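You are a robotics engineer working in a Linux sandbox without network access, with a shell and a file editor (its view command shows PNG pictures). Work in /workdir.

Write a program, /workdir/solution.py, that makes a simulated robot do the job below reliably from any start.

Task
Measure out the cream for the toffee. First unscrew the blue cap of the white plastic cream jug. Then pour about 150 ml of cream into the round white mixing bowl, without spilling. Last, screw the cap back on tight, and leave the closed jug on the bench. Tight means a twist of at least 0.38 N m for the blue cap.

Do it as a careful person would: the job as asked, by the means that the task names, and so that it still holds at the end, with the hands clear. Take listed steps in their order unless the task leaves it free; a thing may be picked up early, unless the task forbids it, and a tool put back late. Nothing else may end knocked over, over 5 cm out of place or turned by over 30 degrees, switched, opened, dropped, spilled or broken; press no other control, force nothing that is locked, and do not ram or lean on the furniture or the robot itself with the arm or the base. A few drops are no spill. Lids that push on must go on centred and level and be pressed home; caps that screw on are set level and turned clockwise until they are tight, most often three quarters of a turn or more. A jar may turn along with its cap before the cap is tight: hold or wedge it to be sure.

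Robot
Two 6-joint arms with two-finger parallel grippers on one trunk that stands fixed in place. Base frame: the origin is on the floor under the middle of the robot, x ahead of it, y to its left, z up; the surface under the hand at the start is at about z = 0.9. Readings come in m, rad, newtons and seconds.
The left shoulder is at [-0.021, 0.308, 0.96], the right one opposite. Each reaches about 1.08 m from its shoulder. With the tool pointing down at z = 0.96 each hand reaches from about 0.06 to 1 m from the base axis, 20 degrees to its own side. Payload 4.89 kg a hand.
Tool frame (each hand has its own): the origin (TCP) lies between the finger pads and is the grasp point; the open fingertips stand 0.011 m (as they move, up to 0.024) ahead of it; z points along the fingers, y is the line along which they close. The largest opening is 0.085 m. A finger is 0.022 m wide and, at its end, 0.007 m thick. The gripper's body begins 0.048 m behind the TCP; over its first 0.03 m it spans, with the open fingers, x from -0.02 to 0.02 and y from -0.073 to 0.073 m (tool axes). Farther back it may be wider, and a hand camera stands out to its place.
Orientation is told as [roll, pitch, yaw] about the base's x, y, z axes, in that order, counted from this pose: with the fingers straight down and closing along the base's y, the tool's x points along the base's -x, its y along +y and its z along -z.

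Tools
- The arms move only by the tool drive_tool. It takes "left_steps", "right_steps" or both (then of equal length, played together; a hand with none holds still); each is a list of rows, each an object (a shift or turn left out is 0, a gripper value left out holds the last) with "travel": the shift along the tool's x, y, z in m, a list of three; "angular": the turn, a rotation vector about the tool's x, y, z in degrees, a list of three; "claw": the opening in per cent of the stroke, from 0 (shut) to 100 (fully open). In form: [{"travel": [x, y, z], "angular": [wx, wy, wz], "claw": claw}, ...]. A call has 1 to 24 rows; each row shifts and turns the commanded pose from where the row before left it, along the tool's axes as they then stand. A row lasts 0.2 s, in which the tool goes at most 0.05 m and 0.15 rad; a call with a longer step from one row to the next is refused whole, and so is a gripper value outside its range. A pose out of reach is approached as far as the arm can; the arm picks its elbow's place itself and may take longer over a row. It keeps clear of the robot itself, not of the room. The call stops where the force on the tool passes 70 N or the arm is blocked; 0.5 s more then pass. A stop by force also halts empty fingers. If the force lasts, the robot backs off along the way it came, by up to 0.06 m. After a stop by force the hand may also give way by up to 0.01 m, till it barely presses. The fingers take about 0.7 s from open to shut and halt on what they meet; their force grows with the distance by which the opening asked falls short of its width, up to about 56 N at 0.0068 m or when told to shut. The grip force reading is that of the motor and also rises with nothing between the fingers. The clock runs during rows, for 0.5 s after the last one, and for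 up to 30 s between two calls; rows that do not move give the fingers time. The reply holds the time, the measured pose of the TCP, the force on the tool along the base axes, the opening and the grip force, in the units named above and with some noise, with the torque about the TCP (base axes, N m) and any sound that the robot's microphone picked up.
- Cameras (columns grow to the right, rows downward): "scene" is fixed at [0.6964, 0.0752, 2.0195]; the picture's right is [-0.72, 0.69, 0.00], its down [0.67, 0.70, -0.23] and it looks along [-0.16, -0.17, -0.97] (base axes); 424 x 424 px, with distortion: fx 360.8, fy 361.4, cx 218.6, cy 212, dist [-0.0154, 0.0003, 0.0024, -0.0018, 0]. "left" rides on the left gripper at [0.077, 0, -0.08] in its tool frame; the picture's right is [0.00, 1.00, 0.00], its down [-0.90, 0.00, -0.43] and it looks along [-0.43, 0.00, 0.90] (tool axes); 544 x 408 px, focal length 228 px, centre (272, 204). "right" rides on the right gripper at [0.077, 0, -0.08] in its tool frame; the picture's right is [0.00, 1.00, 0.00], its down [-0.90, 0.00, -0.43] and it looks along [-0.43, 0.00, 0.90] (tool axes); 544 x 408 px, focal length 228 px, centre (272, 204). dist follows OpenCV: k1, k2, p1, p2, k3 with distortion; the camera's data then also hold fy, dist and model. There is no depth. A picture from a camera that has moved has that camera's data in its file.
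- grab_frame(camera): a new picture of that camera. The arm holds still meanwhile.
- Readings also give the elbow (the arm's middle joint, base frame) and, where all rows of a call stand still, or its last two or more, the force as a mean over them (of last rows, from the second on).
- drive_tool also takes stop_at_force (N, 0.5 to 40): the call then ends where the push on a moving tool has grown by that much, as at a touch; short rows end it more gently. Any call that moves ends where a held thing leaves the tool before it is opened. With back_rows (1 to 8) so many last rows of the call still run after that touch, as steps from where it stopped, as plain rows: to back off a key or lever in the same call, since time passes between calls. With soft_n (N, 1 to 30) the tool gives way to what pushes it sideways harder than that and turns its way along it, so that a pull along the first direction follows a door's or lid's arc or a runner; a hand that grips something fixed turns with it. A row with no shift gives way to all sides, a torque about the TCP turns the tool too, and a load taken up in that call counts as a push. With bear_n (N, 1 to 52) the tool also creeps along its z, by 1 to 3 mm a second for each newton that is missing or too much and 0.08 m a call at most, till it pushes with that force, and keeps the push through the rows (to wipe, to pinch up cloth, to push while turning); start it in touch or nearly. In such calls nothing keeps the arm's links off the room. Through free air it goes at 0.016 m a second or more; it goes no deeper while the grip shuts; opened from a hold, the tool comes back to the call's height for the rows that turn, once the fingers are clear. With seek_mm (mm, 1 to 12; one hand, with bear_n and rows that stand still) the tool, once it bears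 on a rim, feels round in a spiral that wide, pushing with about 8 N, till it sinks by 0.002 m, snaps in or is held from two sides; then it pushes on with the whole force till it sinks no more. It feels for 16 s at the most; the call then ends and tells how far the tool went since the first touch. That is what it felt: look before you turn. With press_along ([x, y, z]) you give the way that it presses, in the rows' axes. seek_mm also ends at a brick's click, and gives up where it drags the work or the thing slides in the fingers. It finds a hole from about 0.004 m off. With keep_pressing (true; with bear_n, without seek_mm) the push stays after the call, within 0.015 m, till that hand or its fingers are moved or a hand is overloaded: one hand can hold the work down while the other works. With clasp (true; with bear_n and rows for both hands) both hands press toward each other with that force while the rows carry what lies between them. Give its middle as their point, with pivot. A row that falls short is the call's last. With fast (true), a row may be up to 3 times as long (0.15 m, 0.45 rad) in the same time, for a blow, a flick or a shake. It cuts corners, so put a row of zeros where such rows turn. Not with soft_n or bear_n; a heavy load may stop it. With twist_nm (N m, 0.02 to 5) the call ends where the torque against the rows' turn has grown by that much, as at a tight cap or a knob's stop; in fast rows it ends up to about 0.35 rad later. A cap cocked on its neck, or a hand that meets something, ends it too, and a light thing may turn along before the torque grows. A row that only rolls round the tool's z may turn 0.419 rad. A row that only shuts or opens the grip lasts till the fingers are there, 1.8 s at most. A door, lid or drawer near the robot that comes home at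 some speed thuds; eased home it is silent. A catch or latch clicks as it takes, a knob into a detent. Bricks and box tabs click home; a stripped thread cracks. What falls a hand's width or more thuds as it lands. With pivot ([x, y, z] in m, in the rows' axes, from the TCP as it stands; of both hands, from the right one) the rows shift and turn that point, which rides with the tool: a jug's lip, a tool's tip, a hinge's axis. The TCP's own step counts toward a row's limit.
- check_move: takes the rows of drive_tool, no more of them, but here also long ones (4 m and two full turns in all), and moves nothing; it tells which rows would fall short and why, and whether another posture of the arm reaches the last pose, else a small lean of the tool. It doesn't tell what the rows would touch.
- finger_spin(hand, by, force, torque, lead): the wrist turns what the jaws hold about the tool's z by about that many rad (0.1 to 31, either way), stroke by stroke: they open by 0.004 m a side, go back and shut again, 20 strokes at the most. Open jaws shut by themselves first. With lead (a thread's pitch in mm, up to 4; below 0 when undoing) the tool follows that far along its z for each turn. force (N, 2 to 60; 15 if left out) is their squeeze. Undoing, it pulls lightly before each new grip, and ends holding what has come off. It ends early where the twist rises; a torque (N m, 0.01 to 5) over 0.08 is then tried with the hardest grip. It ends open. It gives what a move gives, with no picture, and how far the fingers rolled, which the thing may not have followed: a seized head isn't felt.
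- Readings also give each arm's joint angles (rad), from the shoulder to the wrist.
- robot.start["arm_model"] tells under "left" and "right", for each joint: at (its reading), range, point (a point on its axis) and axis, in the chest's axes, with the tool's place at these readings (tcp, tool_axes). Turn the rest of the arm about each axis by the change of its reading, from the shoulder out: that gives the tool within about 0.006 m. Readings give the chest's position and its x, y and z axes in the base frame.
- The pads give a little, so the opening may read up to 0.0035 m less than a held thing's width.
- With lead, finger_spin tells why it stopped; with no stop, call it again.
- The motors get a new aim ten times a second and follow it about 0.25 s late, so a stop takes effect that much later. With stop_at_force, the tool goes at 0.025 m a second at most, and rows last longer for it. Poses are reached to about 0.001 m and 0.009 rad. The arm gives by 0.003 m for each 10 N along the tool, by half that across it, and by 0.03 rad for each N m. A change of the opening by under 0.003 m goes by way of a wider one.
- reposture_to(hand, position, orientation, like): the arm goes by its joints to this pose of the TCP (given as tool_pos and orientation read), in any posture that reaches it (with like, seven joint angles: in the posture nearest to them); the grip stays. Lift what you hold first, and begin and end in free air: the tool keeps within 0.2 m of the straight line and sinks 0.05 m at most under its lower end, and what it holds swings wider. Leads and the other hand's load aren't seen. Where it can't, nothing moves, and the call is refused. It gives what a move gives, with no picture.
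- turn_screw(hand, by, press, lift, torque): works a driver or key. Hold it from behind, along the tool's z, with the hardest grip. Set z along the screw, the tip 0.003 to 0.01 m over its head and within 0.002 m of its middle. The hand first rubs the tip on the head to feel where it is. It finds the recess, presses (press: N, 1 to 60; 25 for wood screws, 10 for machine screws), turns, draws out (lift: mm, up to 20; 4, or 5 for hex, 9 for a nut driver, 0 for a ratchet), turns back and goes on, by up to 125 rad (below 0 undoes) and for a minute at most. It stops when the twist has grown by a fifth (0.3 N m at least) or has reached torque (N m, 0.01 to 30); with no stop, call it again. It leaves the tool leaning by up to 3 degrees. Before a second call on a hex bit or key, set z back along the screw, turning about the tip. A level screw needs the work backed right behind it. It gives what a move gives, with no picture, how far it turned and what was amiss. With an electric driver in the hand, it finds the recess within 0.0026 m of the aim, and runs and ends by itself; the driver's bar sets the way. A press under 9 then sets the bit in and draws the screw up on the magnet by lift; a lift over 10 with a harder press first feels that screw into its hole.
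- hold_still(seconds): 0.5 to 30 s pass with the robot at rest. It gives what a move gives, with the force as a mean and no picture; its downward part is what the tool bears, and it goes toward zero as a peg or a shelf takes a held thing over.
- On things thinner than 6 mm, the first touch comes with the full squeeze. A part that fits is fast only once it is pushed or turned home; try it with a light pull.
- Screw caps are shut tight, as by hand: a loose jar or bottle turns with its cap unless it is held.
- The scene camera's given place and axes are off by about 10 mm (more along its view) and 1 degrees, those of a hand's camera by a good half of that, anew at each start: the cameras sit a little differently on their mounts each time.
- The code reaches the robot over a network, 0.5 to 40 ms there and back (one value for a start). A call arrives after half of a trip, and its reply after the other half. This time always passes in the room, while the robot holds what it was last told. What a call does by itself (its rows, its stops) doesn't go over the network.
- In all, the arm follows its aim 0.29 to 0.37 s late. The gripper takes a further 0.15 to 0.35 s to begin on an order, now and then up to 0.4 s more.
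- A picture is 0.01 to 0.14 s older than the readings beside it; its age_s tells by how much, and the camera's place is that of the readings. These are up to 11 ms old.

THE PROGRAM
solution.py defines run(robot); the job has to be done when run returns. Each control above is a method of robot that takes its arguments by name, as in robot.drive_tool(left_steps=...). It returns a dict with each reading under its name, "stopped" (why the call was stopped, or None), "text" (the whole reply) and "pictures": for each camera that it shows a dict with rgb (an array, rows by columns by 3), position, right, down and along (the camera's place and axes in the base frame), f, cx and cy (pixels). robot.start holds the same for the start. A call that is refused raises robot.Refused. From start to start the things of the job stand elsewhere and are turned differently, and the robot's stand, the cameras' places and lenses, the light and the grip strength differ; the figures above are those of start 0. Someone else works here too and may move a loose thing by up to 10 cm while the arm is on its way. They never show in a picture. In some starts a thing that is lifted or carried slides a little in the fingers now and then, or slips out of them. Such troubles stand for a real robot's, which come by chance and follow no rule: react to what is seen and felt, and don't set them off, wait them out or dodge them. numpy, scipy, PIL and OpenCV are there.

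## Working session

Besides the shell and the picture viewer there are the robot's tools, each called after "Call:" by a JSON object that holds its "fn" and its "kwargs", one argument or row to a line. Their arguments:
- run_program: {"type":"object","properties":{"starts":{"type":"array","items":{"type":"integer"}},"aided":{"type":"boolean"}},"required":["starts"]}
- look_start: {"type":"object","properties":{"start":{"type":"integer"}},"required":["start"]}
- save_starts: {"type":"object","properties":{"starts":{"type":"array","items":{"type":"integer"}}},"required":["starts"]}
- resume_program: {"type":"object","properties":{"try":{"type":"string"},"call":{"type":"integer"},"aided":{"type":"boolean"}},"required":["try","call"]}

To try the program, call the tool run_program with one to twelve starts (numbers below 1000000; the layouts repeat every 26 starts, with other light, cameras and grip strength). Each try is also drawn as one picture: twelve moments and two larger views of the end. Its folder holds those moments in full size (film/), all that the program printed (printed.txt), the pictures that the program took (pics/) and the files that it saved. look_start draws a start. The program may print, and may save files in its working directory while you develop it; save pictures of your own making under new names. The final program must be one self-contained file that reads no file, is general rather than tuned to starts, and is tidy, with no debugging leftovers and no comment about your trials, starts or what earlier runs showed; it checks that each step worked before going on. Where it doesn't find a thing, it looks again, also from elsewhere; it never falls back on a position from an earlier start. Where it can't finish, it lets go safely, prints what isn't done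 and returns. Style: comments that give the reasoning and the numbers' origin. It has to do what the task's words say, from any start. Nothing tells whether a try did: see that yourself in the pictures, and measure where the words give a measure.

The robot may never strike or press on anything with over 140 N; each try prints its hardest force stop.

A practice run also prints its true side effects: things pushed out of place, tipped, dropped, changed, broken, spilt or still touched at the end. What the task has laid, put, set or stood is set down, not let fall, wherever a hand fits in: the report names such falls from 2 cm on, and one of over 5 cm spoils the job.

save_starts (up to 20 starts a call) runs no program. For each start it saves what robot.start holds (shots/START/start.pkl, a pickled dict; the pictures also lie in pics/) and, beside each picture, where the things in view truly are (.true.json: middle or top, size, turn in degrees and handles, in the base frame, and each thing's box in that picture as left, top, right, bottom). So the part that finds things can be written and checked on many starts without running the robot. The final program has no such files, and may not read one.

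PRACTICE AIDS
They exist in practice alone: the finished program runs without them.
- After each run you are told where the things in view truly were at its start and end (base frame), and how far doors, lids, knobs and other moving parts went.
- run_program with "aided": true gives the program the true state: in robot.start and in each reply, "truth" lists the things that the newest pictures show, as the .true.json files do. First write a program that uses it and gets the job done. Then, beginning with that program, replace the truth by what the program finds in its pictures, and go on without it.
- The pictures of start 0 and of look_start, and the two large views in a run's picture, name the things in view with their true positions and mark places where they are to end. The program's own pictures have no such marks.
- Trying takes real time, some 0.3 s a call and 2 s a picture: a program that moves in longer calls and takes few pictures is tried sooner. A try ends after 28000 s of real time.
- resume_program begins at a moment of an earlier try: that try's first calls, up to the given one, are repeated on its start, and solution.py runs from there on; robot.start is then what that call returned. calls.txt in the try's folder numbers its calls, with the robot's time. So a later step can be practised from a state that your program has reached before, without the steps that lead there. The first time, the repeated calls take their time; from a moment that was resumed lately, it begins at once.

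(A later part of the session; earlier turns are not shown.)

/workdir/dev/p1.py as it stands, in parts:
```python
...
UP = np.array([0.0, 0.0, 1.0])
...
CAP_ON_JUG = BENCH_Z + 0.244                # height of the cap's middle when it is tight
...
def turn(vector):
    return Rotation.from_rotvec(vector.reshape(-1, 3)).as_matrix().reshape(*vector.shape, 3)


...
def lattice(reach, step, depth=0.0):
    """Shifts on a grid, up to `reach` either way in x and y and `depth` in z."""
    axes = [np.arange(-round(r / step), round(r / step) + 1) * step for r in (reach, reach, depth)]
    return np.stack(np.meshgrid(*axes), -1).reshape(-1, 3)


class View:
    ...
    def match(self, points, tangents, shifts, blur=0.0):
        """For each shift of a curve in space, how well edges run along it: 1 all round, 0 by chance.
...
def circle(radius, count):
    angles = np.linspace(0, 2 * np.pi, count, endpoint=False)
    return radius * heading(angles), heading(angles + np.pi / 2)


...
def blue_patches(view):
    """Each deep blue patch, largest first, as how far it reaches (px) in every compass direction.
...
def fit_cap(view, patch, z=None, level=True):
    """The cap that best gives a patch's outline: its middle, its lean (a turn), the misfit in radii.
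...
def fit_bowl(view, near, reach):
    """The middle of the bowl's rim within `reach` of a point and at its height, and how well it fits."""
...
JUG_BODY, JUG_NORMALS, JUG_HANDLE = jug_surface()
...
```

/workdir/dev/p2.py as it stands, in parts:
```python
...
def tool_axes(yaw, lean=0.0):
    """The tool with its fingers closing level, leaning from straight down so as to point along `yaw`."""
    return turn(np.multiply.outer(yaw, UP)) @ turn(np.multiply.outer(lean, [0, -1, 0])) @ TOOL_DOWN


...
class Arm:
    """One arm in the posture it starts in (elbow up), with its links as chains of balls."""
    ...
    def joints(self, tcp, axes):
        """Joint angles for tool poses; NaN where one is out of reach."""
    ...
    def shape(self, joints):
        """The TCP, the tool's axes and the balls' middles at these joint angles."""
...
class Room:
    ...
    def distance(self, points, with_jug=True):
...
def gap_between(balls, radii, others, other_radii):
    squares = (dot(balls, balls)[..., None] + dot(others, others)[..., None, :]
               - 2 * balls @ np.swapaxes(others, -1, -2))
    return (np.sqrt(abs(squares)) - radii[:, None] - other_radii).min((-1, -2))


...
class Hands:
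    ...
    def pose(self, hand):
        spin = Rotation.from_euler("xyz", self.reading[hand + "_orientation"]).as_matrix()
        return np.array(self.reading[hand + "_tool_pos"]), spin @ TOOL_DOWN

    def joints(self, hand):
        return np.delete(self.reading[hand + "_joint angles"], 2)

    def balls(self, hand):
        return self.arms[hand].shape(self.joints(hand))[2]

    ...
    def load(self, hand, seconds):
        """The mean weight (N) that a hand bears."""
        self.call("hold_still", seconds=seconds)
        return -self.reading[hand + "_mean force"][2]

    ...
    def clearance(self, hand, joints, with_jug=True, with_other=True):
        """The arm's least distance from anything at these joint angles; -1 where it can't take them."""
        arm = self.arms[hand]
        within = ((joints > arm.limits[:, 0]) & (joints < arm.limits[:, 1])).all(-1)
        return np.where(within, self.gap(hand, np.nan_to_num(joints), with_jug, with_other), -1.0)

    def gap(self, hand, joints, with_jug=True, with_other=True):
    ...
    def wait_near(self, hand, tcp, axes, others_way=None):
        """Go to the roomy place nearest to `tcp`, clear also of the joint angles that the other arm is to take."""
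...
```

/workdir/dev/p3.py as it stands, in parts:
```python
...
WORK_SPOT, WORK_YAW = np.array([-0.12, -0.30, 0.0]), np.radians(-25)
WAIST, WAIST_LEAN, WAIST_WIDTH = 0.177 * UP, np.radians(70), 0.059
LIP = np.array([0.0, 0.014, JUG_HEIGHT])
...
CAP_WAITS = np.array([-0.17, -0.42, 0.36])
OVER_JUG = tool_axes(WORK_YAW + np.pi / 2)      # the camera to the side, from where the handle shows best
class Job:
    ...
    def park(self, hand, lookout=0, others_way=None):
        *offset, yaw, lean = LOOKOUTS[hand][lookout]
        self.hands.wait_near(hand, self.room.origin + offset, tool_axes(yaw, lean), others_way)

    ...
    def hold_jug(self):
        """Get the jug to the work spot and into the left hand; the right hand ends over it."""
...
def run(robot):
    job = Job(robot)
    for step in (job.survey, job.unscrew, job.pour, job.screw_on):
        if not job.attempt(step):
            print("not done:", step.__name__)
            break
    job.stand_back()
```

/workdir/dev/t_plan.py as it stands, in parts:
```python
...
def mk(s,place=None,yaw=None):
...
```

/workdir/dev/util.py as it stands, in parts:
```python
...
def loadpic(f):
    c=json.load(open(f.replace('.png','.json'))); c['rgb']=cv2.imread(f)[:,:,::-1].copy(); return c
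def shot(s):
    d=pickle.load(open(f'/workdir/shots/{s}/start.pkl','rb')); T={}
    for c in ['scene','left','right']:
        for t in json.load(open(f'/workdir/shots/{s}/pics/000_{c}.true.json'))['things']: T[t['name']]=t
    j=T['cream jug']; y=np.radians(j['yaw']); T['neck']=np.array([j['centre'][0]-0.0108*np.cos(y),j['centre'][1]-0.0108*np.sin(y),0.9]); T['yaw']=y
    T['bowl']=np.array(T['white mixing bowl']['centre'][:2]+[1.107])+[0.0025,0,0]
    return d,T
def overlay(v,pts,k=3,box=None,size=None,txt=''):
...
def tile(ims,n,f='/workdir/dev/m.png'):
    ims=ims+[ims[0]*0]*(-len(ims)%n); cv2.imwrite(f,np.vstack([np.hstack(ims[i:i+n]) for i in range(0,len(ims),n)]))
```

View /workdir/runs/014_start7/film.png

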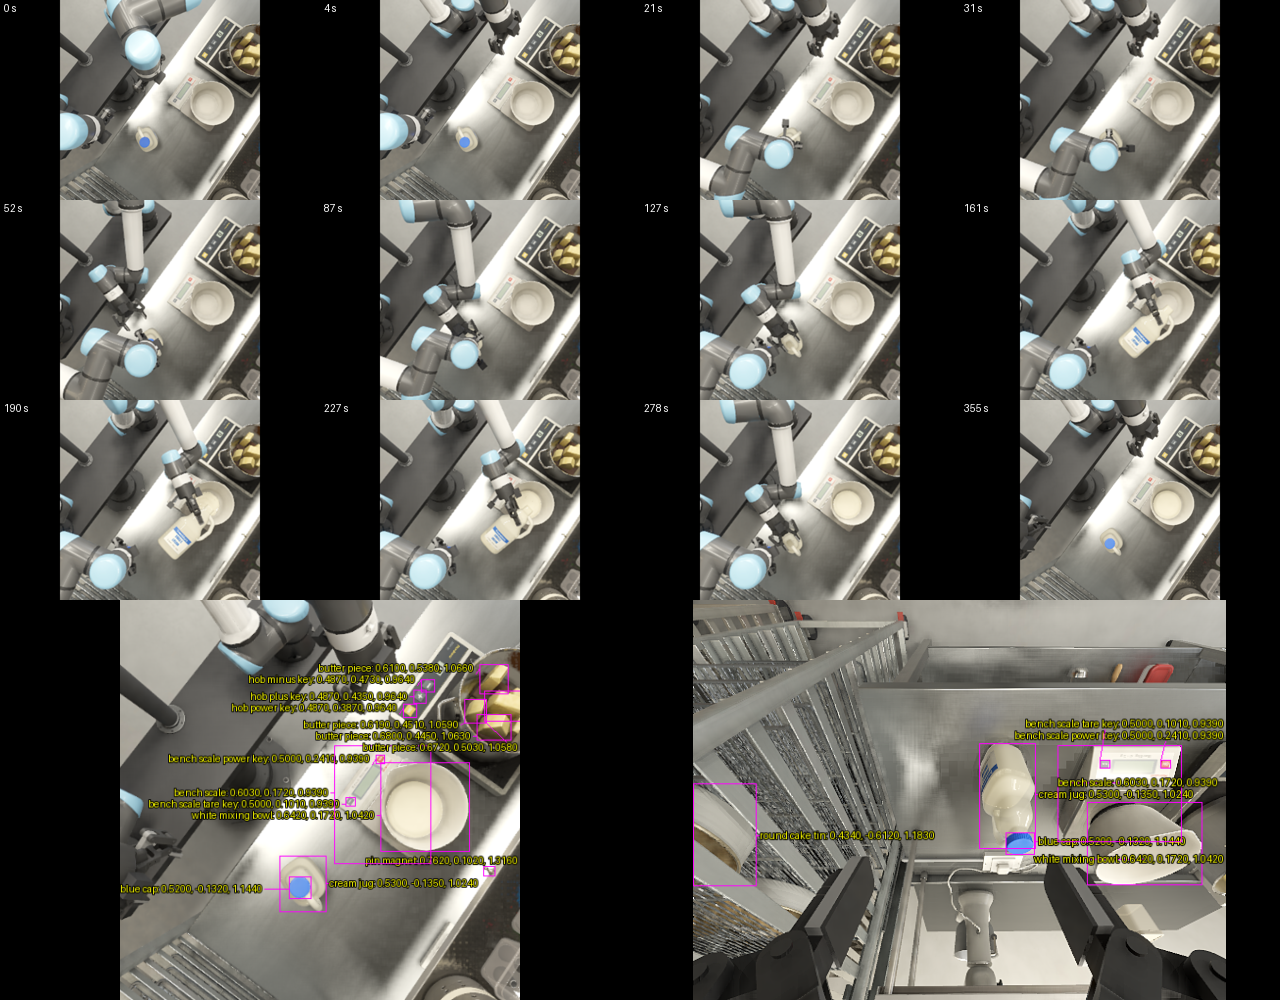

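View /workdir/runs/014_start0/pics/010_right.png

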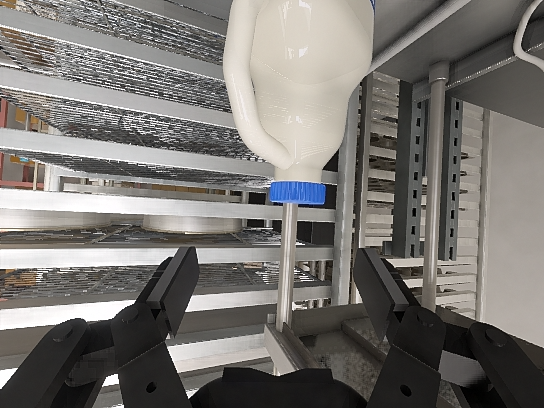

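```bash
cd /workdir; cat >> dev/util.py <<'E'
def calib(G,run,hand):
    import ast
    f=sorted(glob.glob(f'/workdir/runs/{run}/pics/000_{hand}.png'))[0]
    s=int(run.split('start')[1]); d=pickle.load(open(f'/workdir/shots/{s}/start.pkl','rb'))
    R=G['Rotation'].from_euler('xyz',d[hand+'_orientation']).as_matrix()@G['TOOL_DOWN']
    return G['mount_error'](G['View'](loadpic(f)),np.array(d[hand+'_tool_pos']),R)[0]
def rview(G,run,name,err=None):
    v=G['View'](loadpic(f'/workdir/runs/{run}/pics/{name}.png'))
    if err is not None: v.eye+=err@v.axes
    return v
E
cat > dev/t1.py <<'E'
import sys; sys.argv=['x','true']
exec(open('dev/t_plan.py').read().split("if __name__")[0])
G=globals(); e=calib(G,'014_start0','right'); v=rview(G,'014_start0','010_right',e); print(e,v.eye)
for p in blue_patches(v): print(fit_cap(v,p,CAP_ON_JUG),fit_cap(v,p))
for s in (7,11,25):
    J,H=mk(s); J.place=J.room.origin+WORK_SPOT; J.yaw=WORK_YAW; J.room.jug=J.place; J.park('left'); J.hold_jug(); H.wait_near("right", J.room.origin + CAP_WAITS, OVER_JUG)
    tcp,axes=H.pose('left'); lip=J.place+turn(J.yaw*UP)@LIP; pivot,grip=(lip-tcp)@axes,turn(-J.yaw*UP)@axes; brim=79; bowl=J.room.bowl
    stations = np.array([[*lip + 0.03 * UP, np.degrees(J.yaw), 0],
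                                 [*bowl + [-0.06, -0.2, 0.09], -15, 0.5 * (brim - 12)],
                                 [*bowl + [-0.02, -0.1, 0.09], -10, brim - 18],
                                 [*bowl + [-0.005, -0.03, 0.08], -10, brim - 12],[*bowl + [-0.005, -0.03, 0.08], -10, brim + 12]])
    steps = np.vstack([np.linspace(a, b, 4) for a, b in zip(stations, stations[1:])])
    jr=Rotation.from_euler("ZX", steps[:, 3:] * [1, -1], degrees=True).as_matrix(); poses = jr @ grip
    q=H.arms['left'].joints(steps[:, :3] - poses @ pivot, poses); b=H.arms['left'].shape(q)[2]; d=J.room.distance(b,False)-Arm.RADII
    for i in range(len(q)):
        jl=Rotation.from_euler("ZX", steps[i, 3:] * [1, -0.93], degrees=True).as_matrix()
        body=(JUG_BODY[::3,::6].reshape(-1,3)-WAIST)@jl.T+steps[i,:3]-poses[i]@pivot
        print(steps[i],d[i].argmin(),d[i].min().round(3),H.gap('left',q[i],False).round(3),'jug',J.room.distance(body,False).min().round(3),gap_between(body,np.zeros(len(body)),H.balls('right'),Arm.RADII).round(3))
E
python3 dev/t1.py; sed -n '1,200p' runs/014_start7/trace.txt | cut -c1-330 | sed -n '20,45p'
```

```text
[-0.0042 -0.0023 -0.014 ] [ 0.6609 -0.155   1.156 ]
(array([ 0.7394, -0.308 ,  1.144 ]), array([0., 0., 0.]), np.float64(0.10546085343102306)) (array([ 0.7435, -0.316 ,  1.1411]), array([0., 0., 0.]), np.float64(0.01669888369817812))
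[  0.5304  -0.1153   1.178  -25.       0.    ] 19 0.096 0.059 jug 0.03 0.091
[  0.5484  -0.0862   1.1843 -21.6667  11.1667] 19 0.098 0.08 jug 0.037 0.107
[  0.5665  -0.0571   1.1907 -18.3333  22.3333] 19 0.087 0.08 jug 0.052 0.129
[  0.5845  -0.028    1.197  -15.      33.5   ] 19 0.073 0.073 jug 0.076 0.138
[  0.5845  -0.028    1.197  -15.      33.5   ] 19 0.073 0.073 jug 0.076 0.138
[  0.5978   0.0053   1.197  -13.3333  42.6667] 19 0.067 0.067 jug 0.096 0.143
[  0.6112   0.0387   1.197  -11.6667  51.8333] 39 0.046 0.046 jug 0.084 0.147
[  0.6245   0.072    1.197  -10.      61.    ] 39 0.027 0.027 jug 0.067 0.142
[  0.6245   0.072    1.197  -10.      61.    ] 39 0.027 0.027 jug 0.067 0.142
[  0.6295   0.0953   1.1937 -10.      63.    ] 39 0.012 0.012 jug 0.052 0.15
[  0.6345   0.1187   1.1903 -10.      65.    ] 39 0.004 0.004 jug 0.038 0.159
[  0.6395   0.142    1.187  -10.      67.    ] 39 0.002 0.002 jug 0.02 0.17
[  0.6395   0.142    1.187  -10.      67.    ] 39 0.002 0.002 jug 0.02 0.17
[  0.6395   0.142    1.187  -10.      75.    ] 39 0.006 0.006 jug 0.035 0.144
[  0.6395   0.142    1.187  -10.      83.    ] 19 0.012 0.012 jug 0.049 0.125
[  0.6395   0.142    1.187  -10.      91.    ] 19 0.007 0.007 jug 0.063 0.114
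[  0.5804  -0.0153   1.178  -25.       0.    ] 0 0.105 0.047 jug 0.03 0.103
[  0.5984   0.0138   1.1843 -21.6667  11.1667] 0 0.105 0.055 jug 0.037 0.117
[  0.6165   0.0429   1.1907 -18.3333  22.3333] 0 0.105 0.068 jug 0.052 0.137
[  0.6345   0.072    1.197  -15.      33.5   ] 39 0.092 0.082 jug 0.076 0.148
[  0.6345   0.072    1.197  -15.      33.5   ] 39 0.092 0.082 jug 0.076 0.148
[  0.6478   0.1053   1.197  -13.3333  42.6667] 39 0.068 0.068 jug 0.096 0.154
[  0.6612   0.1387   1.197  -11.6667  51.8333] 39 0.046 0.046 jug 0.084 0.159
[  0.6745   0.172    1.197  -10.      61.    ] 39 0.027 0.027 jug 0.067 0.164
[  0.6745   0.172    1.197  -10.      61.    ] 39 0.027 0.027 jug 0.067 0.164
[  0.6795   0.1953   1.1937 -10.      63.    ] 39 0.012 0.012 jug 0.052 0.172
[  0.6845   0.2187   1.1903 -10.      65.    ] 39 0.004 0.004 jug 0.038 0.178
[  0.6895   0.242    1.187  -10.      67.    ] 39 0.002 0.002 jug 0.02 0.184
[  0.6895   0.242    1.187  -10.      67.    ] 39 0.002 0.002 jug 0.02 0.184
[  0.6895   0.242    1.187  -10.      75.    ] 39 0.006 0.006 jug 0.035 0.161
[  0.6895   0.242    1.187  -10.      83.    ] 39 0.012 0.012 jug 0.049 0.142
[  0.6895   0.242    1.187  -10.      91.    ] 39 0.019 0.019 jug 0.063 0.13
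[  0.4804  -0.2153   1.178  -25.       0.    ] 9 0.071 0.071 jug 0.03 0.112
[  0.4984  -0.1862   1.1843 -21.6667  11.1667] 9 0.081 0.081 jug 0.037 0.131
[  0.5165  -0.1571   1.1907 -18.3333  22.3333] 19 0.066 0.066 jug 0.052 0.151
[  0.5345  -0.128    1.197  -15.      33.5   ] 19 0.05 0.05 jug 0.076 0.159
[  0.5345  -0.128    1.197  -15.      33.5   ] 19 0.05 0.05 jug 0.076 0.159
[  0.5478  -0.0947   1.197  -13.3333  42.6667] 19 0.039 0.039 jug 0.096 0.163
[  0.5612  -0.0613   1.197  -11.6667  51.8333] 19 0.033 0.033 jug 0.084 0.165
[  0.5745  -0.028    1.197  -10.      61.    ] 39 0.027 0.027 jug 0.067 0.157
[  0.5745  -0.028    1.197  -10.      61.    ] 39 0.027 0.027 jug 0.067 0.157
[  0.5795  -0.0047   1.1937 -10.      63.    ] 39 0.012 0.012 jug 0.052 0.166
[  0.5845   0.0187   1.1903 -10.      65.    ] 19 -0.002 -0.002 jug 0.038 0.177
[  0.5895   0.042    1.187  -10.      67.    ] 19 -0.016 -0.016 jug 0.02 0.191
[  0.5895   0.042    1.187  -10.      67.    ] 19 -0.016 -0.016 jug 0.02 0.191
[  0.5895   0.042    1.187  -10.      75.    ] 19 -0.02 -0.02 jug 0.035 0.167
[  0.5895   0.042    1.187  -10.      83.    ] 19 -0.024 -0.024 jug 0.049 0.151
[  0.5895   0.042    1.187  -10.      91.    ] 19 -0.027 -0.027 jug 0.063 0.137
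43.2 drive_tool {'right_steps': 17} ('l', [0.4204, 0.2477, 1.3208], [0.005, -0.395, -0.002], [-0.3, 0.0, 0.3], [0.0, 0.03, 0.0], 0.0855) ('r', [0.5209, -0.1334, 1.2303], [0.007, 0.0, -0.7], [-0.3, 0.4, 0.7], [0.02, -0.03, 0.02], 0.0852)  []
47.2 drive_tool {'right_steps': 17} ('l', [0.4204, 0.2477, 1.3208], [0.005, -0.395, -0.002], [0.1, 0.9, 0.6], [0.03, 0.0, -0.02], 0.0855) ('r', [0.5206, -0.1331, 1.2302], [-0.005, -0.006, 1.131], [0.0, 0.0, 0.8], [-0.01, -0.01, 0.02], 0.0852)  []
52.4 drive_tool {'left_steps': 17} ('l', [0.417, -0.1017, 1.0768], [0.0, -1.218, -0.314], [0.6, -0.5, 0.1], [0.03, 0.0, -0.02], 0.0855) ('r', [0.5209, -0.1336, 1.2301], [-0.005, -0.006, 1.129], [0.4, 1.1, 0.0], [0.01, 0.0, 0.01], 0.0852)  []
54.0 drive_tool {'left_steps': 4} ('l', [0.4559, -0.1127, 1.0777], [0.002, -1.22, -0.305], [-0.3, 0.5, 0.0], [0.03, 0.0, 0.06], 0.0855) ('r', [0.5208, -0.1335, 1.2301], [-0.005, -0.006, 1.129], [-0.1, -0.5, 0.6], [-0.02, 0.0, -0.01], 0.0852)  []
55.0 drive_tool {'left_steps': 2} ('l', [0.4564, -0.1143, 1.0774], [-0.014, -1.227, -0.281], [0.0, 0.2, 0.0], [-0.02, -0.01, -0.01], 0.0855) ('r', [0.5208, -0.1334, 1.2301], [-0.005, -0.006, 1.129], [0.2, 0.0, -0.2], [-0.01, -0.01, -0.03], 0.0852)  []
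58.5 drive_tool {'left_steps': 5, 'stop_at_force': 3} ('l', [0.5239, -0.1337, 1.077], [0.021, -1.223, -0.314], [-0.5, 0.5, 0.1], [0.0, 0.01, 0.02], 0.0855) ('r', [0.5209, -0.1336, 1.2301], [-0.005, -0.006, 1.129], [0.9, 0.2, 0.7], [0.03, 0.03, 0.01], 0.0852)  []
59.5 drive_tool {'left_steps': 2} ('l', [0.5229, -0.1341, 1.0772], [0.002, -1.218, -0.295], [0.1, -0.7, -0.8], [0.0, 0.0, 0.01], 0.0855) ('r', [0.5208, -0.1335, 1.2301], [-0.005, -0.006, 1.129], [-0.1, 0.6, -0.1], [0.02, 0.03, 0.0], 0.0852)  []
61.6 drive_tool {'left_steps': 1} ('l', [0.5224, -0.1335, 1.0778], [-0.007, -1.22, -0.29], [0.21, 1.76, 1.85], [0.03, -0.01, 0.0], 0.058) ('r', [0.5208, -0.1333, 1.2302], [-0.005, -0.006, 1.129], [-0.12, -0.03, -0.07], [0.0, 0.02, -0.02], 0.0852)  []
63.2 drive_tool {'right_steps': 4} ('l', [0.5223, -0.1336, 1.0778], [-0.007, -1.221, -0.29], [-0.3, 2.8, 2.8], [0.04, -0.05, -0.03], 0.0577) ('r', [0.5219, -0.1348, 1.1787], [0.0, 0.003, 1.138], [-0.5, 0.6, -0.8], [0.01, 0.04, 0.02], 0.0852)  []
65.1 drive_tool {'right_steps': 3, 'stop_at_force': 5} ('l', [0.5223, -0.1336, 1.0778], [-0.007, -1.222, -0.288], [-0.4, 3.6, 2.2], [0.04, 0.04, 0.02], 0.0577) ('r', [0.5229, -0.1361, 1.1491], [0.0, 0.003, 1.138], [-0.4, -0.6, 0.6], [0.03, -0.03, -0.01], 0.0852)  []
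87.1 finger_spin {'hand': 'right', 'by': -12, 'force': 50, 'torque': 1.5, 'lead': -3} ('l', [0.522, -0.1338, 1.0778], [-0.021, -1.222, -0.276], [-2.0, 0.1, 2.9], [-0.1, 0.04, 0.0], 0.0577) ('r', [0.5208, -0.1327, 1.1579], [0.011, 0.0, 2.884], [0.4, 0.5, -0.2], [0.0, -0.02, 0.01], 0.0428) it has come off its thread and is still h
88.8 drive_tool {'right_steps': 3, 'stop_at_force': 8} ('l', [0.522, -0.1338, 1.0778], [-0.021, -1.222, -0.276], [-1.4, 0.6, 3.0], [-0.11, -0.06, 0.04], 0.0577) ('r', [0.5211, -0.133, 1.1839], [0.011, 0.0, 2.884], [-0.4, -0.8, -0.4], [0.04, 0.02, 0.05], 0.0428)  []
90.2 drive_tool {'right_steps': 4} ('l', [0.522, -0.1338, 1.0778], [-0.021, -1.222, -0.276], [0.0, 0.4, 3.0], [-0.17, 0.03, 0.01], 0.0577) ('r', [0.5205, -0.132, 1.2284], [0.011, 0.002, 2.884], [-1.1, 0.6, 0.2], [0.0, 0.02, 0.04], 0.0428)  []
94.2 drive_tool {'right_steps': 16} ('l', [0.5221, -0.1338, 1.0778], [-0.021, -1.222, -0.278], [-1.1, 1.0, 3.4], [-0.13, -0.03, -0.04], 0.0577) ('r', [0.4705, -0.1929, 1.2588], [0.0, 0.002, 1.138], [-1.4, 0.7, 0.0], [-0.01, 0.01, 0.0], 0.0428)  []
96.0 drive_tool {'left_steps': 5} ('l', [0.5231, -0.1342, 1.1067], [-0.009, -1.22, -0.288], [-0.8, 0.3, -10.1], [0.03, 0.0, 0.0], 0.0577) ('r', [0.4708, -0.193, 1.2587], [0.0, 0.002, 1.131], [-0.7, 0.5, -0.1], [-0.01, 0.02, -0.01], 0.0428)  []
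126.5 hold_still {'seconds': 30} ('l', [0.5234, -0.1342, 1.1066], [-0.009, -1.22, -0.288], [0.03, -0.01, -10.3], [0.02, -0.02, -0.03], 0.0577) ('r', [0.4708, -0.193, 1.2587], [0.0, 0.002, 1.131], [0.01, 0.01, -0.07], [-0.01, 0.01, 0.01], 0.0428)  []
131.8 drive_tool {'left_steps': 23} ('l', [0.6232, 0.0684, 1.1708], [-1.428, -0.378, 1.025], [0.6, -0.3, -11.1], [0.99, -0.17, 0.0], 0.0577) ('r', [0.4709, -0.1928, 1.2587], [0.0, 0.002, 1.131], [-0.5, 0.6, 0.0], [0.03, -0.04, 0.02], 0.0428)  []
152.3 hold_still {'seconds': 20} ('l', [0.6226, 0.0677, 1.1708], [-1.429, -0.374, 1.024], [0.01, 0.02, -10.31], [1.01, -0.17, 0.0], 0.0577) ('r', [0.4708, -0.193, 1.2587], [0.0, 0.002, 1.131], [-0.03, 0.0, -0.02], [0.0, -0.01, 0.0], 0.0428)  []
154.0 drive_tool {'left_steps': 4, 'pivot': [-0.06632522055109083, 0.012185896041706603, -0.023284222232789836]} ('l', [0.6224, 0.0661, 1.1846], [-1.497, -0.192, 1.042], [0.3, -0.2, -10.4], [0.93, -0.16, 0.04], 0.0577) ('r', [0.4708, -0.193, 1.2587], [0.0, 0.002, 1.131], [-0.1, -0.4, -0.6], [-0.03, 0.0, 0.04], 0.0428)  []
156.5 hold_still {'seconds': 2} ('l', [0.6227, 0.0662, 1.1844], [-1.497, -0.19, 1.042], [0.05, 0.07, -10.38], [0.99, -0.2, 0.02], 0.0577) ('r', [0.4708, -0.193, 1.2587], [0.0, 0.002, 1.131], [0.09, -0.23, -0.08], [-0.01, 0.0, 0.01], 0.0428)  []
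157.4 drive_tool {'left_steps': 1, 'pivot': [-0.06632522055109083, 0.012185896041706603, -0.023284222232789836]} ('l', [0.6231, 0.066, 1.1861], [-1.505, -0.173, 1.042], [0.5, -0.2, -11.2], [0.97, -0.22, 0.01], 0.0577) ('r', [0.4709, -0.193, 1.2587], [0.0, 0.002, 1.131], [0.5, -0.3, 0.4], [0.01, 0.02, -0.02], 0.0428)  []
159.9 hold_still {'seconds': 2} ('l', [0.623, 0.066, 1.1861], [-1.505, -0.173, 1.042], [0.0, -0.14, -10.3], [0.97, -0.21, 0.01], 0.0577) ('r', [0.4708, -0.193, 1.2587], [0.0, 0.002, 1.131], [0.07, -0.03, -0.06], [0.03, -0.02, 0.01], 0.0428)  []
160.8 drive_tool {'left_steps': 1, 'pivot': [-0.06632522055109083, 0.012185896041706603, -0.023284222232789836]} ('l', [0.6225, 0.0662, 1.1869], [-1.51, -0.161, 1.042], [-0.1, 0.1, -10.5], [1.0, -0.2, -0.02], 0.0577) ('r', [0.4707, -0.193, 1.2587], [0.0, 0.002, 1.131], [-0.5, 0.2, -0.3], [0.0, -0.01, -0.01], 0.0428)  []
163.3 hold_still {'seconds': 2} ('l', [0.623, 0.0662, 1.1869], [-1.508, -0.159, 1.042], [0.04, -0.08, -10.3], [1.03, -0.18, 0.02], 0.0577) ('r', [0.4708, -0.193, 1.2587], [0.0, 0.002, 1.131], [0.03, 0.09, 0.16], [0.0, 0.0, 0.02], 0.0428)  []
164.2 drive_tool {'left_steps': 1, 'pivot': [-0.06632522055109083, 0.012185896041706603, -0.023284222232789836]} ('l', [0.623, 0.0661, 1.1884], [-1.515, -0.141, 1.044], [-0.4, 0.3, -10.1], [0.95, -0.2, 0.01], 0.0577) ('r', [0.4708, -0.193, 1.2587], [0.0, 0.002, 1.131], [0.7, -0.1, 0.7], [0.03, 0.05, 0.0], 0.0428)  []
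166.7 hold_still {'seconds': 2} ('l', [0.623, 0.0661, 1.1884], [-1.515, -0.141, 1.044], [-0.07, -0.08, -10.46], [0.96, -0.18, 0.0], 0.0577) ('r', [0.4708, -0.193, 1.2587], [0.0, 0.002, 1.131], [-0.22, -0.04, -0.2], [-0.01, -0.03, -0.01], 0.0428)  []
```

```bash
cd /workdir; cat > dev/t1.py <<'E'
import sys; sys.argv=['x','true']
exec(open('dev/t_plan.py').read().split("if __name__")[0])
seen=set()
for s in range(26):
    J,H=mk(s); k=tuple(J.room.origin.round(2))
    if k in seen: continue
    seen.add(k); bowl=J.room.bowl; grip=tool_axes(0,WAIST_LEAN); pivot=(LIP-WAIST)@grip
    print(s,bowl)
    for hd in (-40,-30,-20,-10,0):
        o=[]
        for t in (67,79,95):
            R=Rotation.from_euler("ZX",[hd,-t],degrees=True).as_matrix()@grip; p=bowl+turn(np.radians(hd)*UP)@[0,-0.03,0.085]-R@pivot
            q=H.arms['left'].joints(p,R); b=H.arms['left'].shape(q)[2]; d=J.room.distance(b,False)-Arm.RADII; i=d[:29].argmin()
            o+=[i,b[i].round(2),d[:29].min().round(3),d[29:].min().round(3),H.clearance('left',q,False,False).round(3),'|']
        print('   ',hd,*o,q.round(2))
E
python3 dev/t1.py
```

```text
0 [0.6445 0.122  1.107 ]
    -40 19 [0.45 0.39 1.11] 0.014 0.007 0.007 | 19 [0.46 0.39 1.11] 0.002 0.014 0.002 | 19 [0.48 0.4  1.11] -0.016 0.027 -0.016 | [0.08 0.3  2.01 3.92 0.6  1.7 ]
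    -30 19 [0.44 0.36 1.11] 0.015 0.007 0.007 | 19 [0.45 0.36 1.11] 0.006 0.014 0.006 | 19 [0.47 0.36 1.11] -0.007 0.027 -0.007 | [0.17 0.29 2.02 3.92 0.86 1.68]
    -20 19 [0.45 0.32 1.11] 0.012 0.007 0.007 | 19 [0.45 0.32 1.11] 0.005 0.014 0.005 | 19 [0.46 0.32 1.11] -0.005 0.027 -0.005 | [0.26 0.3  2.   3.9  1.14 1.67]
    -10 19 [0.46 0.27 1.11] 0.004 0.007 0.004 | 19 [0.46 0.28 1.11] -0.002 0.014 -0.002 | 19 [0.47 0.28 1.1 ] -0.01 0.027 -0.01 | [0.35 0.33 1.96 3.89 1.4  1.66]
    0 19 [0.47 0.23 1.11] 0.011 0.007 0.007 | 19 [0.47 0.23 1.11] 0.006 0.014 0.006 | 19 [0.48 0.23 1.1 ] 0.002 0.027 0.002 | [0.44 0.38 1.88 3.86 1.66 1.65]
1 [0.6445 0.072  1.107 ]
    -40 19 [0.47 0.34 1.11] -0.006 0.007 -0.006 | 19 [0.48 0.34 1.11] -0.016 0.014 -0.016 | 19 [0.49 0.34 1.11] -0.032 0.027 -0.032 | [0.19 0.34 1.94 3.9  0.72 1.69]
    -30 19 [0.46 0.3  1.11] -0.003 0.007 -0.003 | 19 [0.47 0.31 1.11] -0.011 0.014 -0.011 | 19 [0.48 0.31 1.11] -0.022 0.027 -0.022 | [0.28 0.34 1.95 3.89 0.98 1.67]
    -20 19 [0.46 0.26 1.11] -0.004 0.007 -0.004 | 19 [0.47 0.26 1.11] -0.011 0.014 -0.011 | 19 [0.48 0.26 1.11] -0.02 0.027 -0.02 | [0.37 0.36 1.92 3.88 1.25 1.66]
    -10 19 [0.47 0.22 1.11] -0.009 0.007 -0.009 | 19 [0.47 0.22 1.11] -0.015 0.014 -0.015 | 19 [0.48 0.22 1.11] -0.023 0.027 -0.023 | [0.46 0.39 1.86 3.85 1.51 1.65]
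    0 19 [0.48 0.18 1.11] 0.008 0.007 0.007 | 19 [0.48 0.18 1.11] 0.005 0.014 0.005 | 19 [0.49 0.18 1.11] 0.003 0.027 0.003 | [0.53 0.45 1.77 3.82 1.75 1.65]
4 [0.6445 0.172  1.107 ]
    -40 24 [0.44 0.3  1.15] 0.024 0.007 0.007 | 24 [0.45 0.3  1.15] 0.014 0.014 0.014 | 21 [0.46 0.35 1.11] -0.004 0.027 -0.004 | [-0.05  0.26  2.05  3.95  0.48  1.71]
    -30 19 [0.42 0.41 1.11] 0.035 0.007 0.007 | 19 [0.43 0.41 1.11] 0.025 0.014 0.014 | 19 [0.45 0.41 1.11] 0.01 0.027 0.01 | [0.04 0.24 2.08 3.94 0.74 1.69]
    -20 19 [0.43 0.37 1.11] 0.03 0.007 0.007 | 19 [0.44 0.37 1.11] 0.022 0.014 0.014 | 19 [0.45 0.37 1.1 ] 0.011 0.027 0.011 | [0.14 0.25 2.07 3.93 1.01 1.67]
    -10 19 [0.44 0.33 1.11] 0.02 0.007 0.007 | 19 [0.45 0.33 1.11] 0.014 0.014 0.014 | 19 [0.45 0.33 1.1 ] 0.005 0.027 0.005 | [0.24 0.27 2.04 3.91 1.29 1.66]
    0 19 [0.45 0.29 1.11] 0.018 0.007 0.007 | 19 [0.46 0.29 1.11] 0.013 0.014 0.013 | 19 [0.47 0.29 1.1 ] 0.006 0.027 0.006 | [0.33 0.32 1.97 3.89 1.56 1.65]
5 [0.6945 0.172  1.107 ]
    -40 24 [0.49 0.3  1.15] 0.024 0.007 0.007 | 24 [0.5  0.3  1.15] 0.014 0.014 0.014 | 21 [0.51 0.35 1.11] -0.004 0.027 -0.004 | [-0.04  0.36  1.91  3.91  0.48  1.71]
    -30 19 [0.47 0.41 1.11] 0.036 0.007 0.007 | 19 [0.48 0.41 1.11] 0.026 0.014 0.014 | 19 [0.5  0.41 1.1 ] 0.011 0.027 0.011 | [0.03 0.34 1.94 3.9  0.73 1.69]
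    -20 19 [0.48 0.37 1.11] 0.033 0.007 0.007 | 19 [0.48 0.37 1.11] 0.025 0.014 0.014 | 19 [0.5  0.37 1.1 ] 0.014 0.027 0.014 | [0.12 0.34 1.94 3.89 1.   1.67]
    -10 19 [0.49 0.33 1.11] 0.024 0.007 0.007 | 19 [0.49 0.33 1.11] 0.018 0.014 0.014 | 19 [0.5  0.33 1.1 ] 0.009 0.027 0.009 | [0.21 0.36 1.91 3.87 1.26 1.66]
    0 19 [0.5  0.29 1.11] 0.022 0.007 0.007 | 19 [0.5  0.29 1.11] 0.016 0.014 0.014 | 19 [0.51 0.29 1.1 ] 0.009 0.027 0.009 | [0.3  0.4  1.85 3.85 1.52 1.65]
6 [0.5945 0.122  1.107 ]
    -40 19 [0.4  0.39 1.11] 0.012 0.007 0.007 | 19 [0.41 0.39 1.11] 0.0 0.014 0.0 | 19 [0.43 0.4  1.1 ] -0.017 0.027 -0.017 | [0.09 0.2  2.14 3.96 0.61 1.7 ]
    -30 19 [0.4  0.36 1.11] 0.011 0.007 0.007 | 19 [0.41 0.36 1.11] 0.003 0.014 0.003 | 19 [0.42 0.36 1.1 ] -0.01 0.027 -0.01 | [0.19 0.19 2.14 3.95 0.89 1.68]
    -20 19 [0.4  0.32 1.11] 0.006 0.007 0.006 | 19 [0.41 0.32 1.11] -0.0 0.014 -0.0 | 19 [0.42 0.32 1.1 ] -0.01 0.027 -0.01 | [0.3  0.21 2.12 3.94 1.17 1.67]
    -10 19 [0.41 0.27 1.11] -0.002 0.007 -0.002 | 19 [0.42 0.27 1.11] -0.008 0.014 -0.008 | 19 [0.43 0.27 1.1 ] -0.016 0.027 -0.016 | [0.4  0.25 2.07 3.92 1.45 1.66]
    0 19 [0.42 0.23 1.11] 0.009 0.007 0.007 | 19 [0.43 0.23 1.11] 0.005 0.014 0.005 | 19 [0.44 0.23 1.1 ] 0.002 0.027 0.002 | [0.49 0.31 1.99 3.9  1.71 1.65]
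11 [0.6945 0.272  1.107 ]
    -40 24 [0.48 0.39 1.16] 0.035 0.007 -1.0 | 24 [0.49 0.4  1.15] 0.021 0.014 -1.0 | 23 [0.52 0.41 1.09] -0.01 0.027 -1.0 | [-0.27  0.34  1.93  3.97  0.26  1.77]
    -30 24 [0.47 0.36 1.15] 0.058 0.007 0.007 | 21 [0.46 0.41 1.11] 0.045 0.014 0.014 | 21 [0.49 0.42 1.11] 0.024 0.027 0.024 | [-0.2   0.3   2.    3.93  0.5   1.71]
    -20 20 [0.44 0.42 1.11] 0.065 0.007 0.007 | 20 [0.45 0.42 1.11] 0.055 0.014 0.014 | 20 [0.47 0.43 1.1 ] 0.041 0.027 0.027 | [-0.12  0.28  2.03  3.92  0.76  1.68]
    -10 19 [0.45 0.43 1.11] 0.059 0.007 0.007 | 19 [0.46 0.43 1.11] 0.052 0.014 0.014 | 19 [0.47 0.44 1.1 ] 0.041 0.027 0.027 | [-0.02  0.28  2.03  3.91  1.03  1.67]
    0 19 [0.47 0.39 1.11] 0.048 0.007 0.007 | 19 [0.47 0.39 1.11] 0.042 0.014 0.014 | 19 [0.48 0.4  1.1 ] 0.033 0.027 0.027 | [0.08 0.31 1.99 3.9  1.3  1.66]
13 [0.6945 0.122  1.107 ]
    -40 19 [0.49 0.39 1.11] 0.016 0.007 0.007 | 19 [0.51 0.39 1.11] 0.004 0.014 0.004 | 19 [0.52 0.4  1.11] -0.015 0.027 -0.015 | [0.07 0.39 1.87 3.88 0.59 1.7 ]
    -30 19 [0.49 0.36 1.11] 0.018 0.007 0.007 | 19 [0.5  0.36 1.11] 0.009 0.014 0.009 | 19 [0.51 0.36 1.1 ] -0.004 0.027 -0.004 | [0.15 0.38 1.89 3.87 0.85 1.68]
    -20 19 [0.49 0.32 1.11] 0.016 0.007 0.007 | 19 [0.5  0.32 1.11] 0.009 0.014 0.009 | 19 [0.51 0.32 1.1 ] -0.001 0.027 -0.001 | [0.23 0.38 1.88 3.86 1.11 1.67]
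    -10 19 [0.5  0.28 1.11] 0.01 0.007 0.007 | 19 [0.51 0.28 1.11] 0.003 0.014 0.003 | 19 [0.51 0.28 1.1 ] -0.005 0.027 -0.005 | [0.32 0.41 1.83 3.85 1.37 1.66]
    0 19 [0.51 0.23 1.11] 0.013 0.007 0.007 | 19 [0.52 0.23 1.11] 0.009 0.014 0.009 | 19 [0.52 0.23 1.1 ] 0.003 0.027 0.003 | [0.4  0.46 1.76 3.82 1.62 1.65]
14 [0.6895 0.094  1.107 ]
    -40 19 [0.5  0.36 1.11] 0.005 0.007 0.005 | 19 [0.51 0.37 1.11] -0.006 0.014 -0.006 | 19 [0.53 0.37 1.11] -0.023 0.027 -0.023 | [0.13 0.4  1.85 3.87 0.65 1.69]
    -30 19 [0.5  0.33 1.11] 0.009 0.007 0.007 | 19 [0.5  0.33 1.11] -0.0 0.014 -0.0 | 19 [0.52 0.33 1.11] -0.013 0.027 -0.013 | [0.21 0.39 1.86 3.86 0.91 1.68]
    -20 19 [0.5  0.29 1.11] 0.007 0.007 0.007 | 19 [0.5  0.29 1.11] 0.0 0.014 0.0 | 19 [0.51 0.29 1.11] -0.01 0.027 -0.01 | [0.29 0.4  1.85 3.85 1.17 1.67]
    -10 19 [0.5  0.25 1.11] 0.002 0.007 0.002 | 19 [0.51 0.25 1.11] -0.004 0.014 -0.004 | 19 [0.52 0.25 1.11] -0.013 0.027 -0.013 | [0.38 0.44 1.8  3.83 1.43 1.66]
    0 19 [0.51 0.2  1.11] 0.01 0.007 0.007 | 19 [0.52 0.2  1.11] 0.006 0.014 0.006 | 19 [0.53 0.2  1.11] 0.002 0.027 0.002 | [0.45 0.48 1.72 3.8  1.67 1.65]
18 [0.6945 0.072  1.107 ]
    -40 19 [0.51 0.34 1.11] -0.002 0.007 -0.002 | 19 [0.52 0.34 1.11] -0.013 0.014 -0.013 | 19 [0.54 0.34 1.1 ] -0.029 0.027 -0.029 | [0.17 0.43 1.81 3.85 0.7  1.69]
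    -30 19 [0.51 0.31 1.11] 0.002 0.007 0.002 | 19 [0.52 0.31 1.11] -0.006 0.014 -0.006 | 19 [0.53 0.31 1.1 ] -0.019 0.027 -0.019 | [0.25 0.42 1.82 3.85 0.95 1.67]
    -20 19 [0.51 0.26 1.11] 0.002 0.007 0.002 | 19 [0.51 0.27 1.11] -0.005 0.014 -0.005 | 19 [0.52 0.27 1.1 ] -0.015 0.027 -0.015 | [0.34 0.44 1.79 3.83 1.21 1.66]
    -10 19 [0.51 0.22 1.11] -0.004 0.007 -0.004 | 19 [0.52 0.22 1.11] -0.009 0.014 -0.009 | 19 [0.53 0.22 1.1 ] -0.018 0.027 -0.018 | [0.41 0.47 1.74 3.81 1.46 1.66]
    0 19 [0.52 0.18 1.11] 0.009 0.007 0.007 | 19 [0.53 0.18 1.11] 0.005 0.014 0.005 | 19 [0.54 0.18 1.1 ] 0.002 0.027 0.002 | [0.48 0.52 1.66 3.78 1.71 1.65]
25 [0.5945 0.072  1.107 ]
    -40 19 [0.42 0.34 1.11] -0.01 0.007 -0.01 | 19 [0.43 0.34 1.11] -0.02 0.014 -0.02 | 19 [0.44 0.34 1.11] -0.035 0.027 -0.035 | [0.22 0.25 2.07 3.93 0.74 1.69]
    -30 19 [0.42 0.3  1.11] -0.008 0.007 -0.008 | 19 [0.43 0.3  1.11] -0.016 0.014 -0.016 | 19 [0.44 0.3  1.1 ] -0.027 0.027 -0.027 | [0.32 0.25 2.07 3.92 1.02 1.67]
    -20 19 [0.42 0.26 1.11] -0.01 0.007 -0.01 | 19 [0.43 0.26 1.11] -0.017 0.014 -0.017 | 19 [0.44 0.26 1.1 ] -0.026 0.027 -0.026 | [0.42 0.28 2.03 3.91 1.29 1.66]
    -10 19 [0.43 0.22 1.11] -0.016 0.007 -0.016 | 19 [0.43 0.22 1.11] -0.022 0.014 -0.022 | 19 [0.44 0.22 1.1 ] -0.029 0.027 -0.029 | [0.51 0.32 1.97 3.89 1.56 1.65]
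    0 19 [0.44 0.17 1.11] 0.008 0.007 0.007 | 19 [0.44 0.17 1.11] 0.006 0.014 0.006 | 19 [0.45 0.17 1.1 ] 0.006 0.027 0.006 | [0.59 0.38 1.88 3.86 1.81 1.65]
```

```bash
cd /workdir; cat > dev/t1.py <<'E'
import sys; sys.argv=['x','true']
exec(open('dev/t_plan.py').read().split("if __name__")[0])
G=globals(); ims=[]
for run,s in (('014_start7',7),('014_start0',0)):
    d,T=shot(s); e=calib(G,run,'left'); v=rview(G,run,'005_left',e); w=rview(G,run,'006_scene'); u=rview(G,run,'000_left',e)
    B=fit_bowl(v,T['bowl'],0.03)[0]; w.eye+=B-fit_bowl(w,B,0.05)[0]; print(B-T['bowl'])
    res=[]
    for r in np.arange(0.1,0.16,0.004):
        rim,t=circle(r,90); sh=lattice(0.04,0.004,0.08); c=B+[0,0.315,0.0]
        sc=sum(x.match(c+rim,t,sh,1.0) for x in (v,w,u)); res.append((sc.max(),r,c+sh[sc.argmax()]-B))
    res.sort(key=lambda a:-a[0]); print(res[:4])
    pts=B+res[0][2]+circle(res[0][1],90)[0]
    ims+=[cv2.resize(overlay(x,pts,2),(640,520)) for x in (v,w)]
tile(ims,2)
E
python3 dev/t1.py
```

```text
[-0.005 -0.005  0.   ]
[(np.float64(1.4756608016447288), np.float64(0.12400000000000003), array([0.032, 0.323, 0.004])), (np.float64(1.4651848489912978), np.float64(0.12800000000000003), array([0.036, 0.323, 0.004])), (np.float64(1.4517593576186096), np.float64(0.12000000000000002), array([0.028, 0.323, 0.004])), (np.float64(1.3291467599733389), np.float64(0.11600000000000002), array([0.024, 0.315, 0.008]))]
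[-0.006 -0.003  0.   ]
[(np.float64(1.872796600037843), np.float64(0.12000000000000002), array([0.024, 0.319, 0.004])), (np.float64(1.8487398868001685), np.float64(0.11600000000000002), array([0.016, 0.315, 0.008])), (np.float64(1.779783891205473), np.float64(0.12400000000000003), array([0.028, 0.323, 0.004])), (np.float64(1.7391991519897316), np.float64(0.11200000000000002), array([0.016, 0.311, 0.008]))]
```

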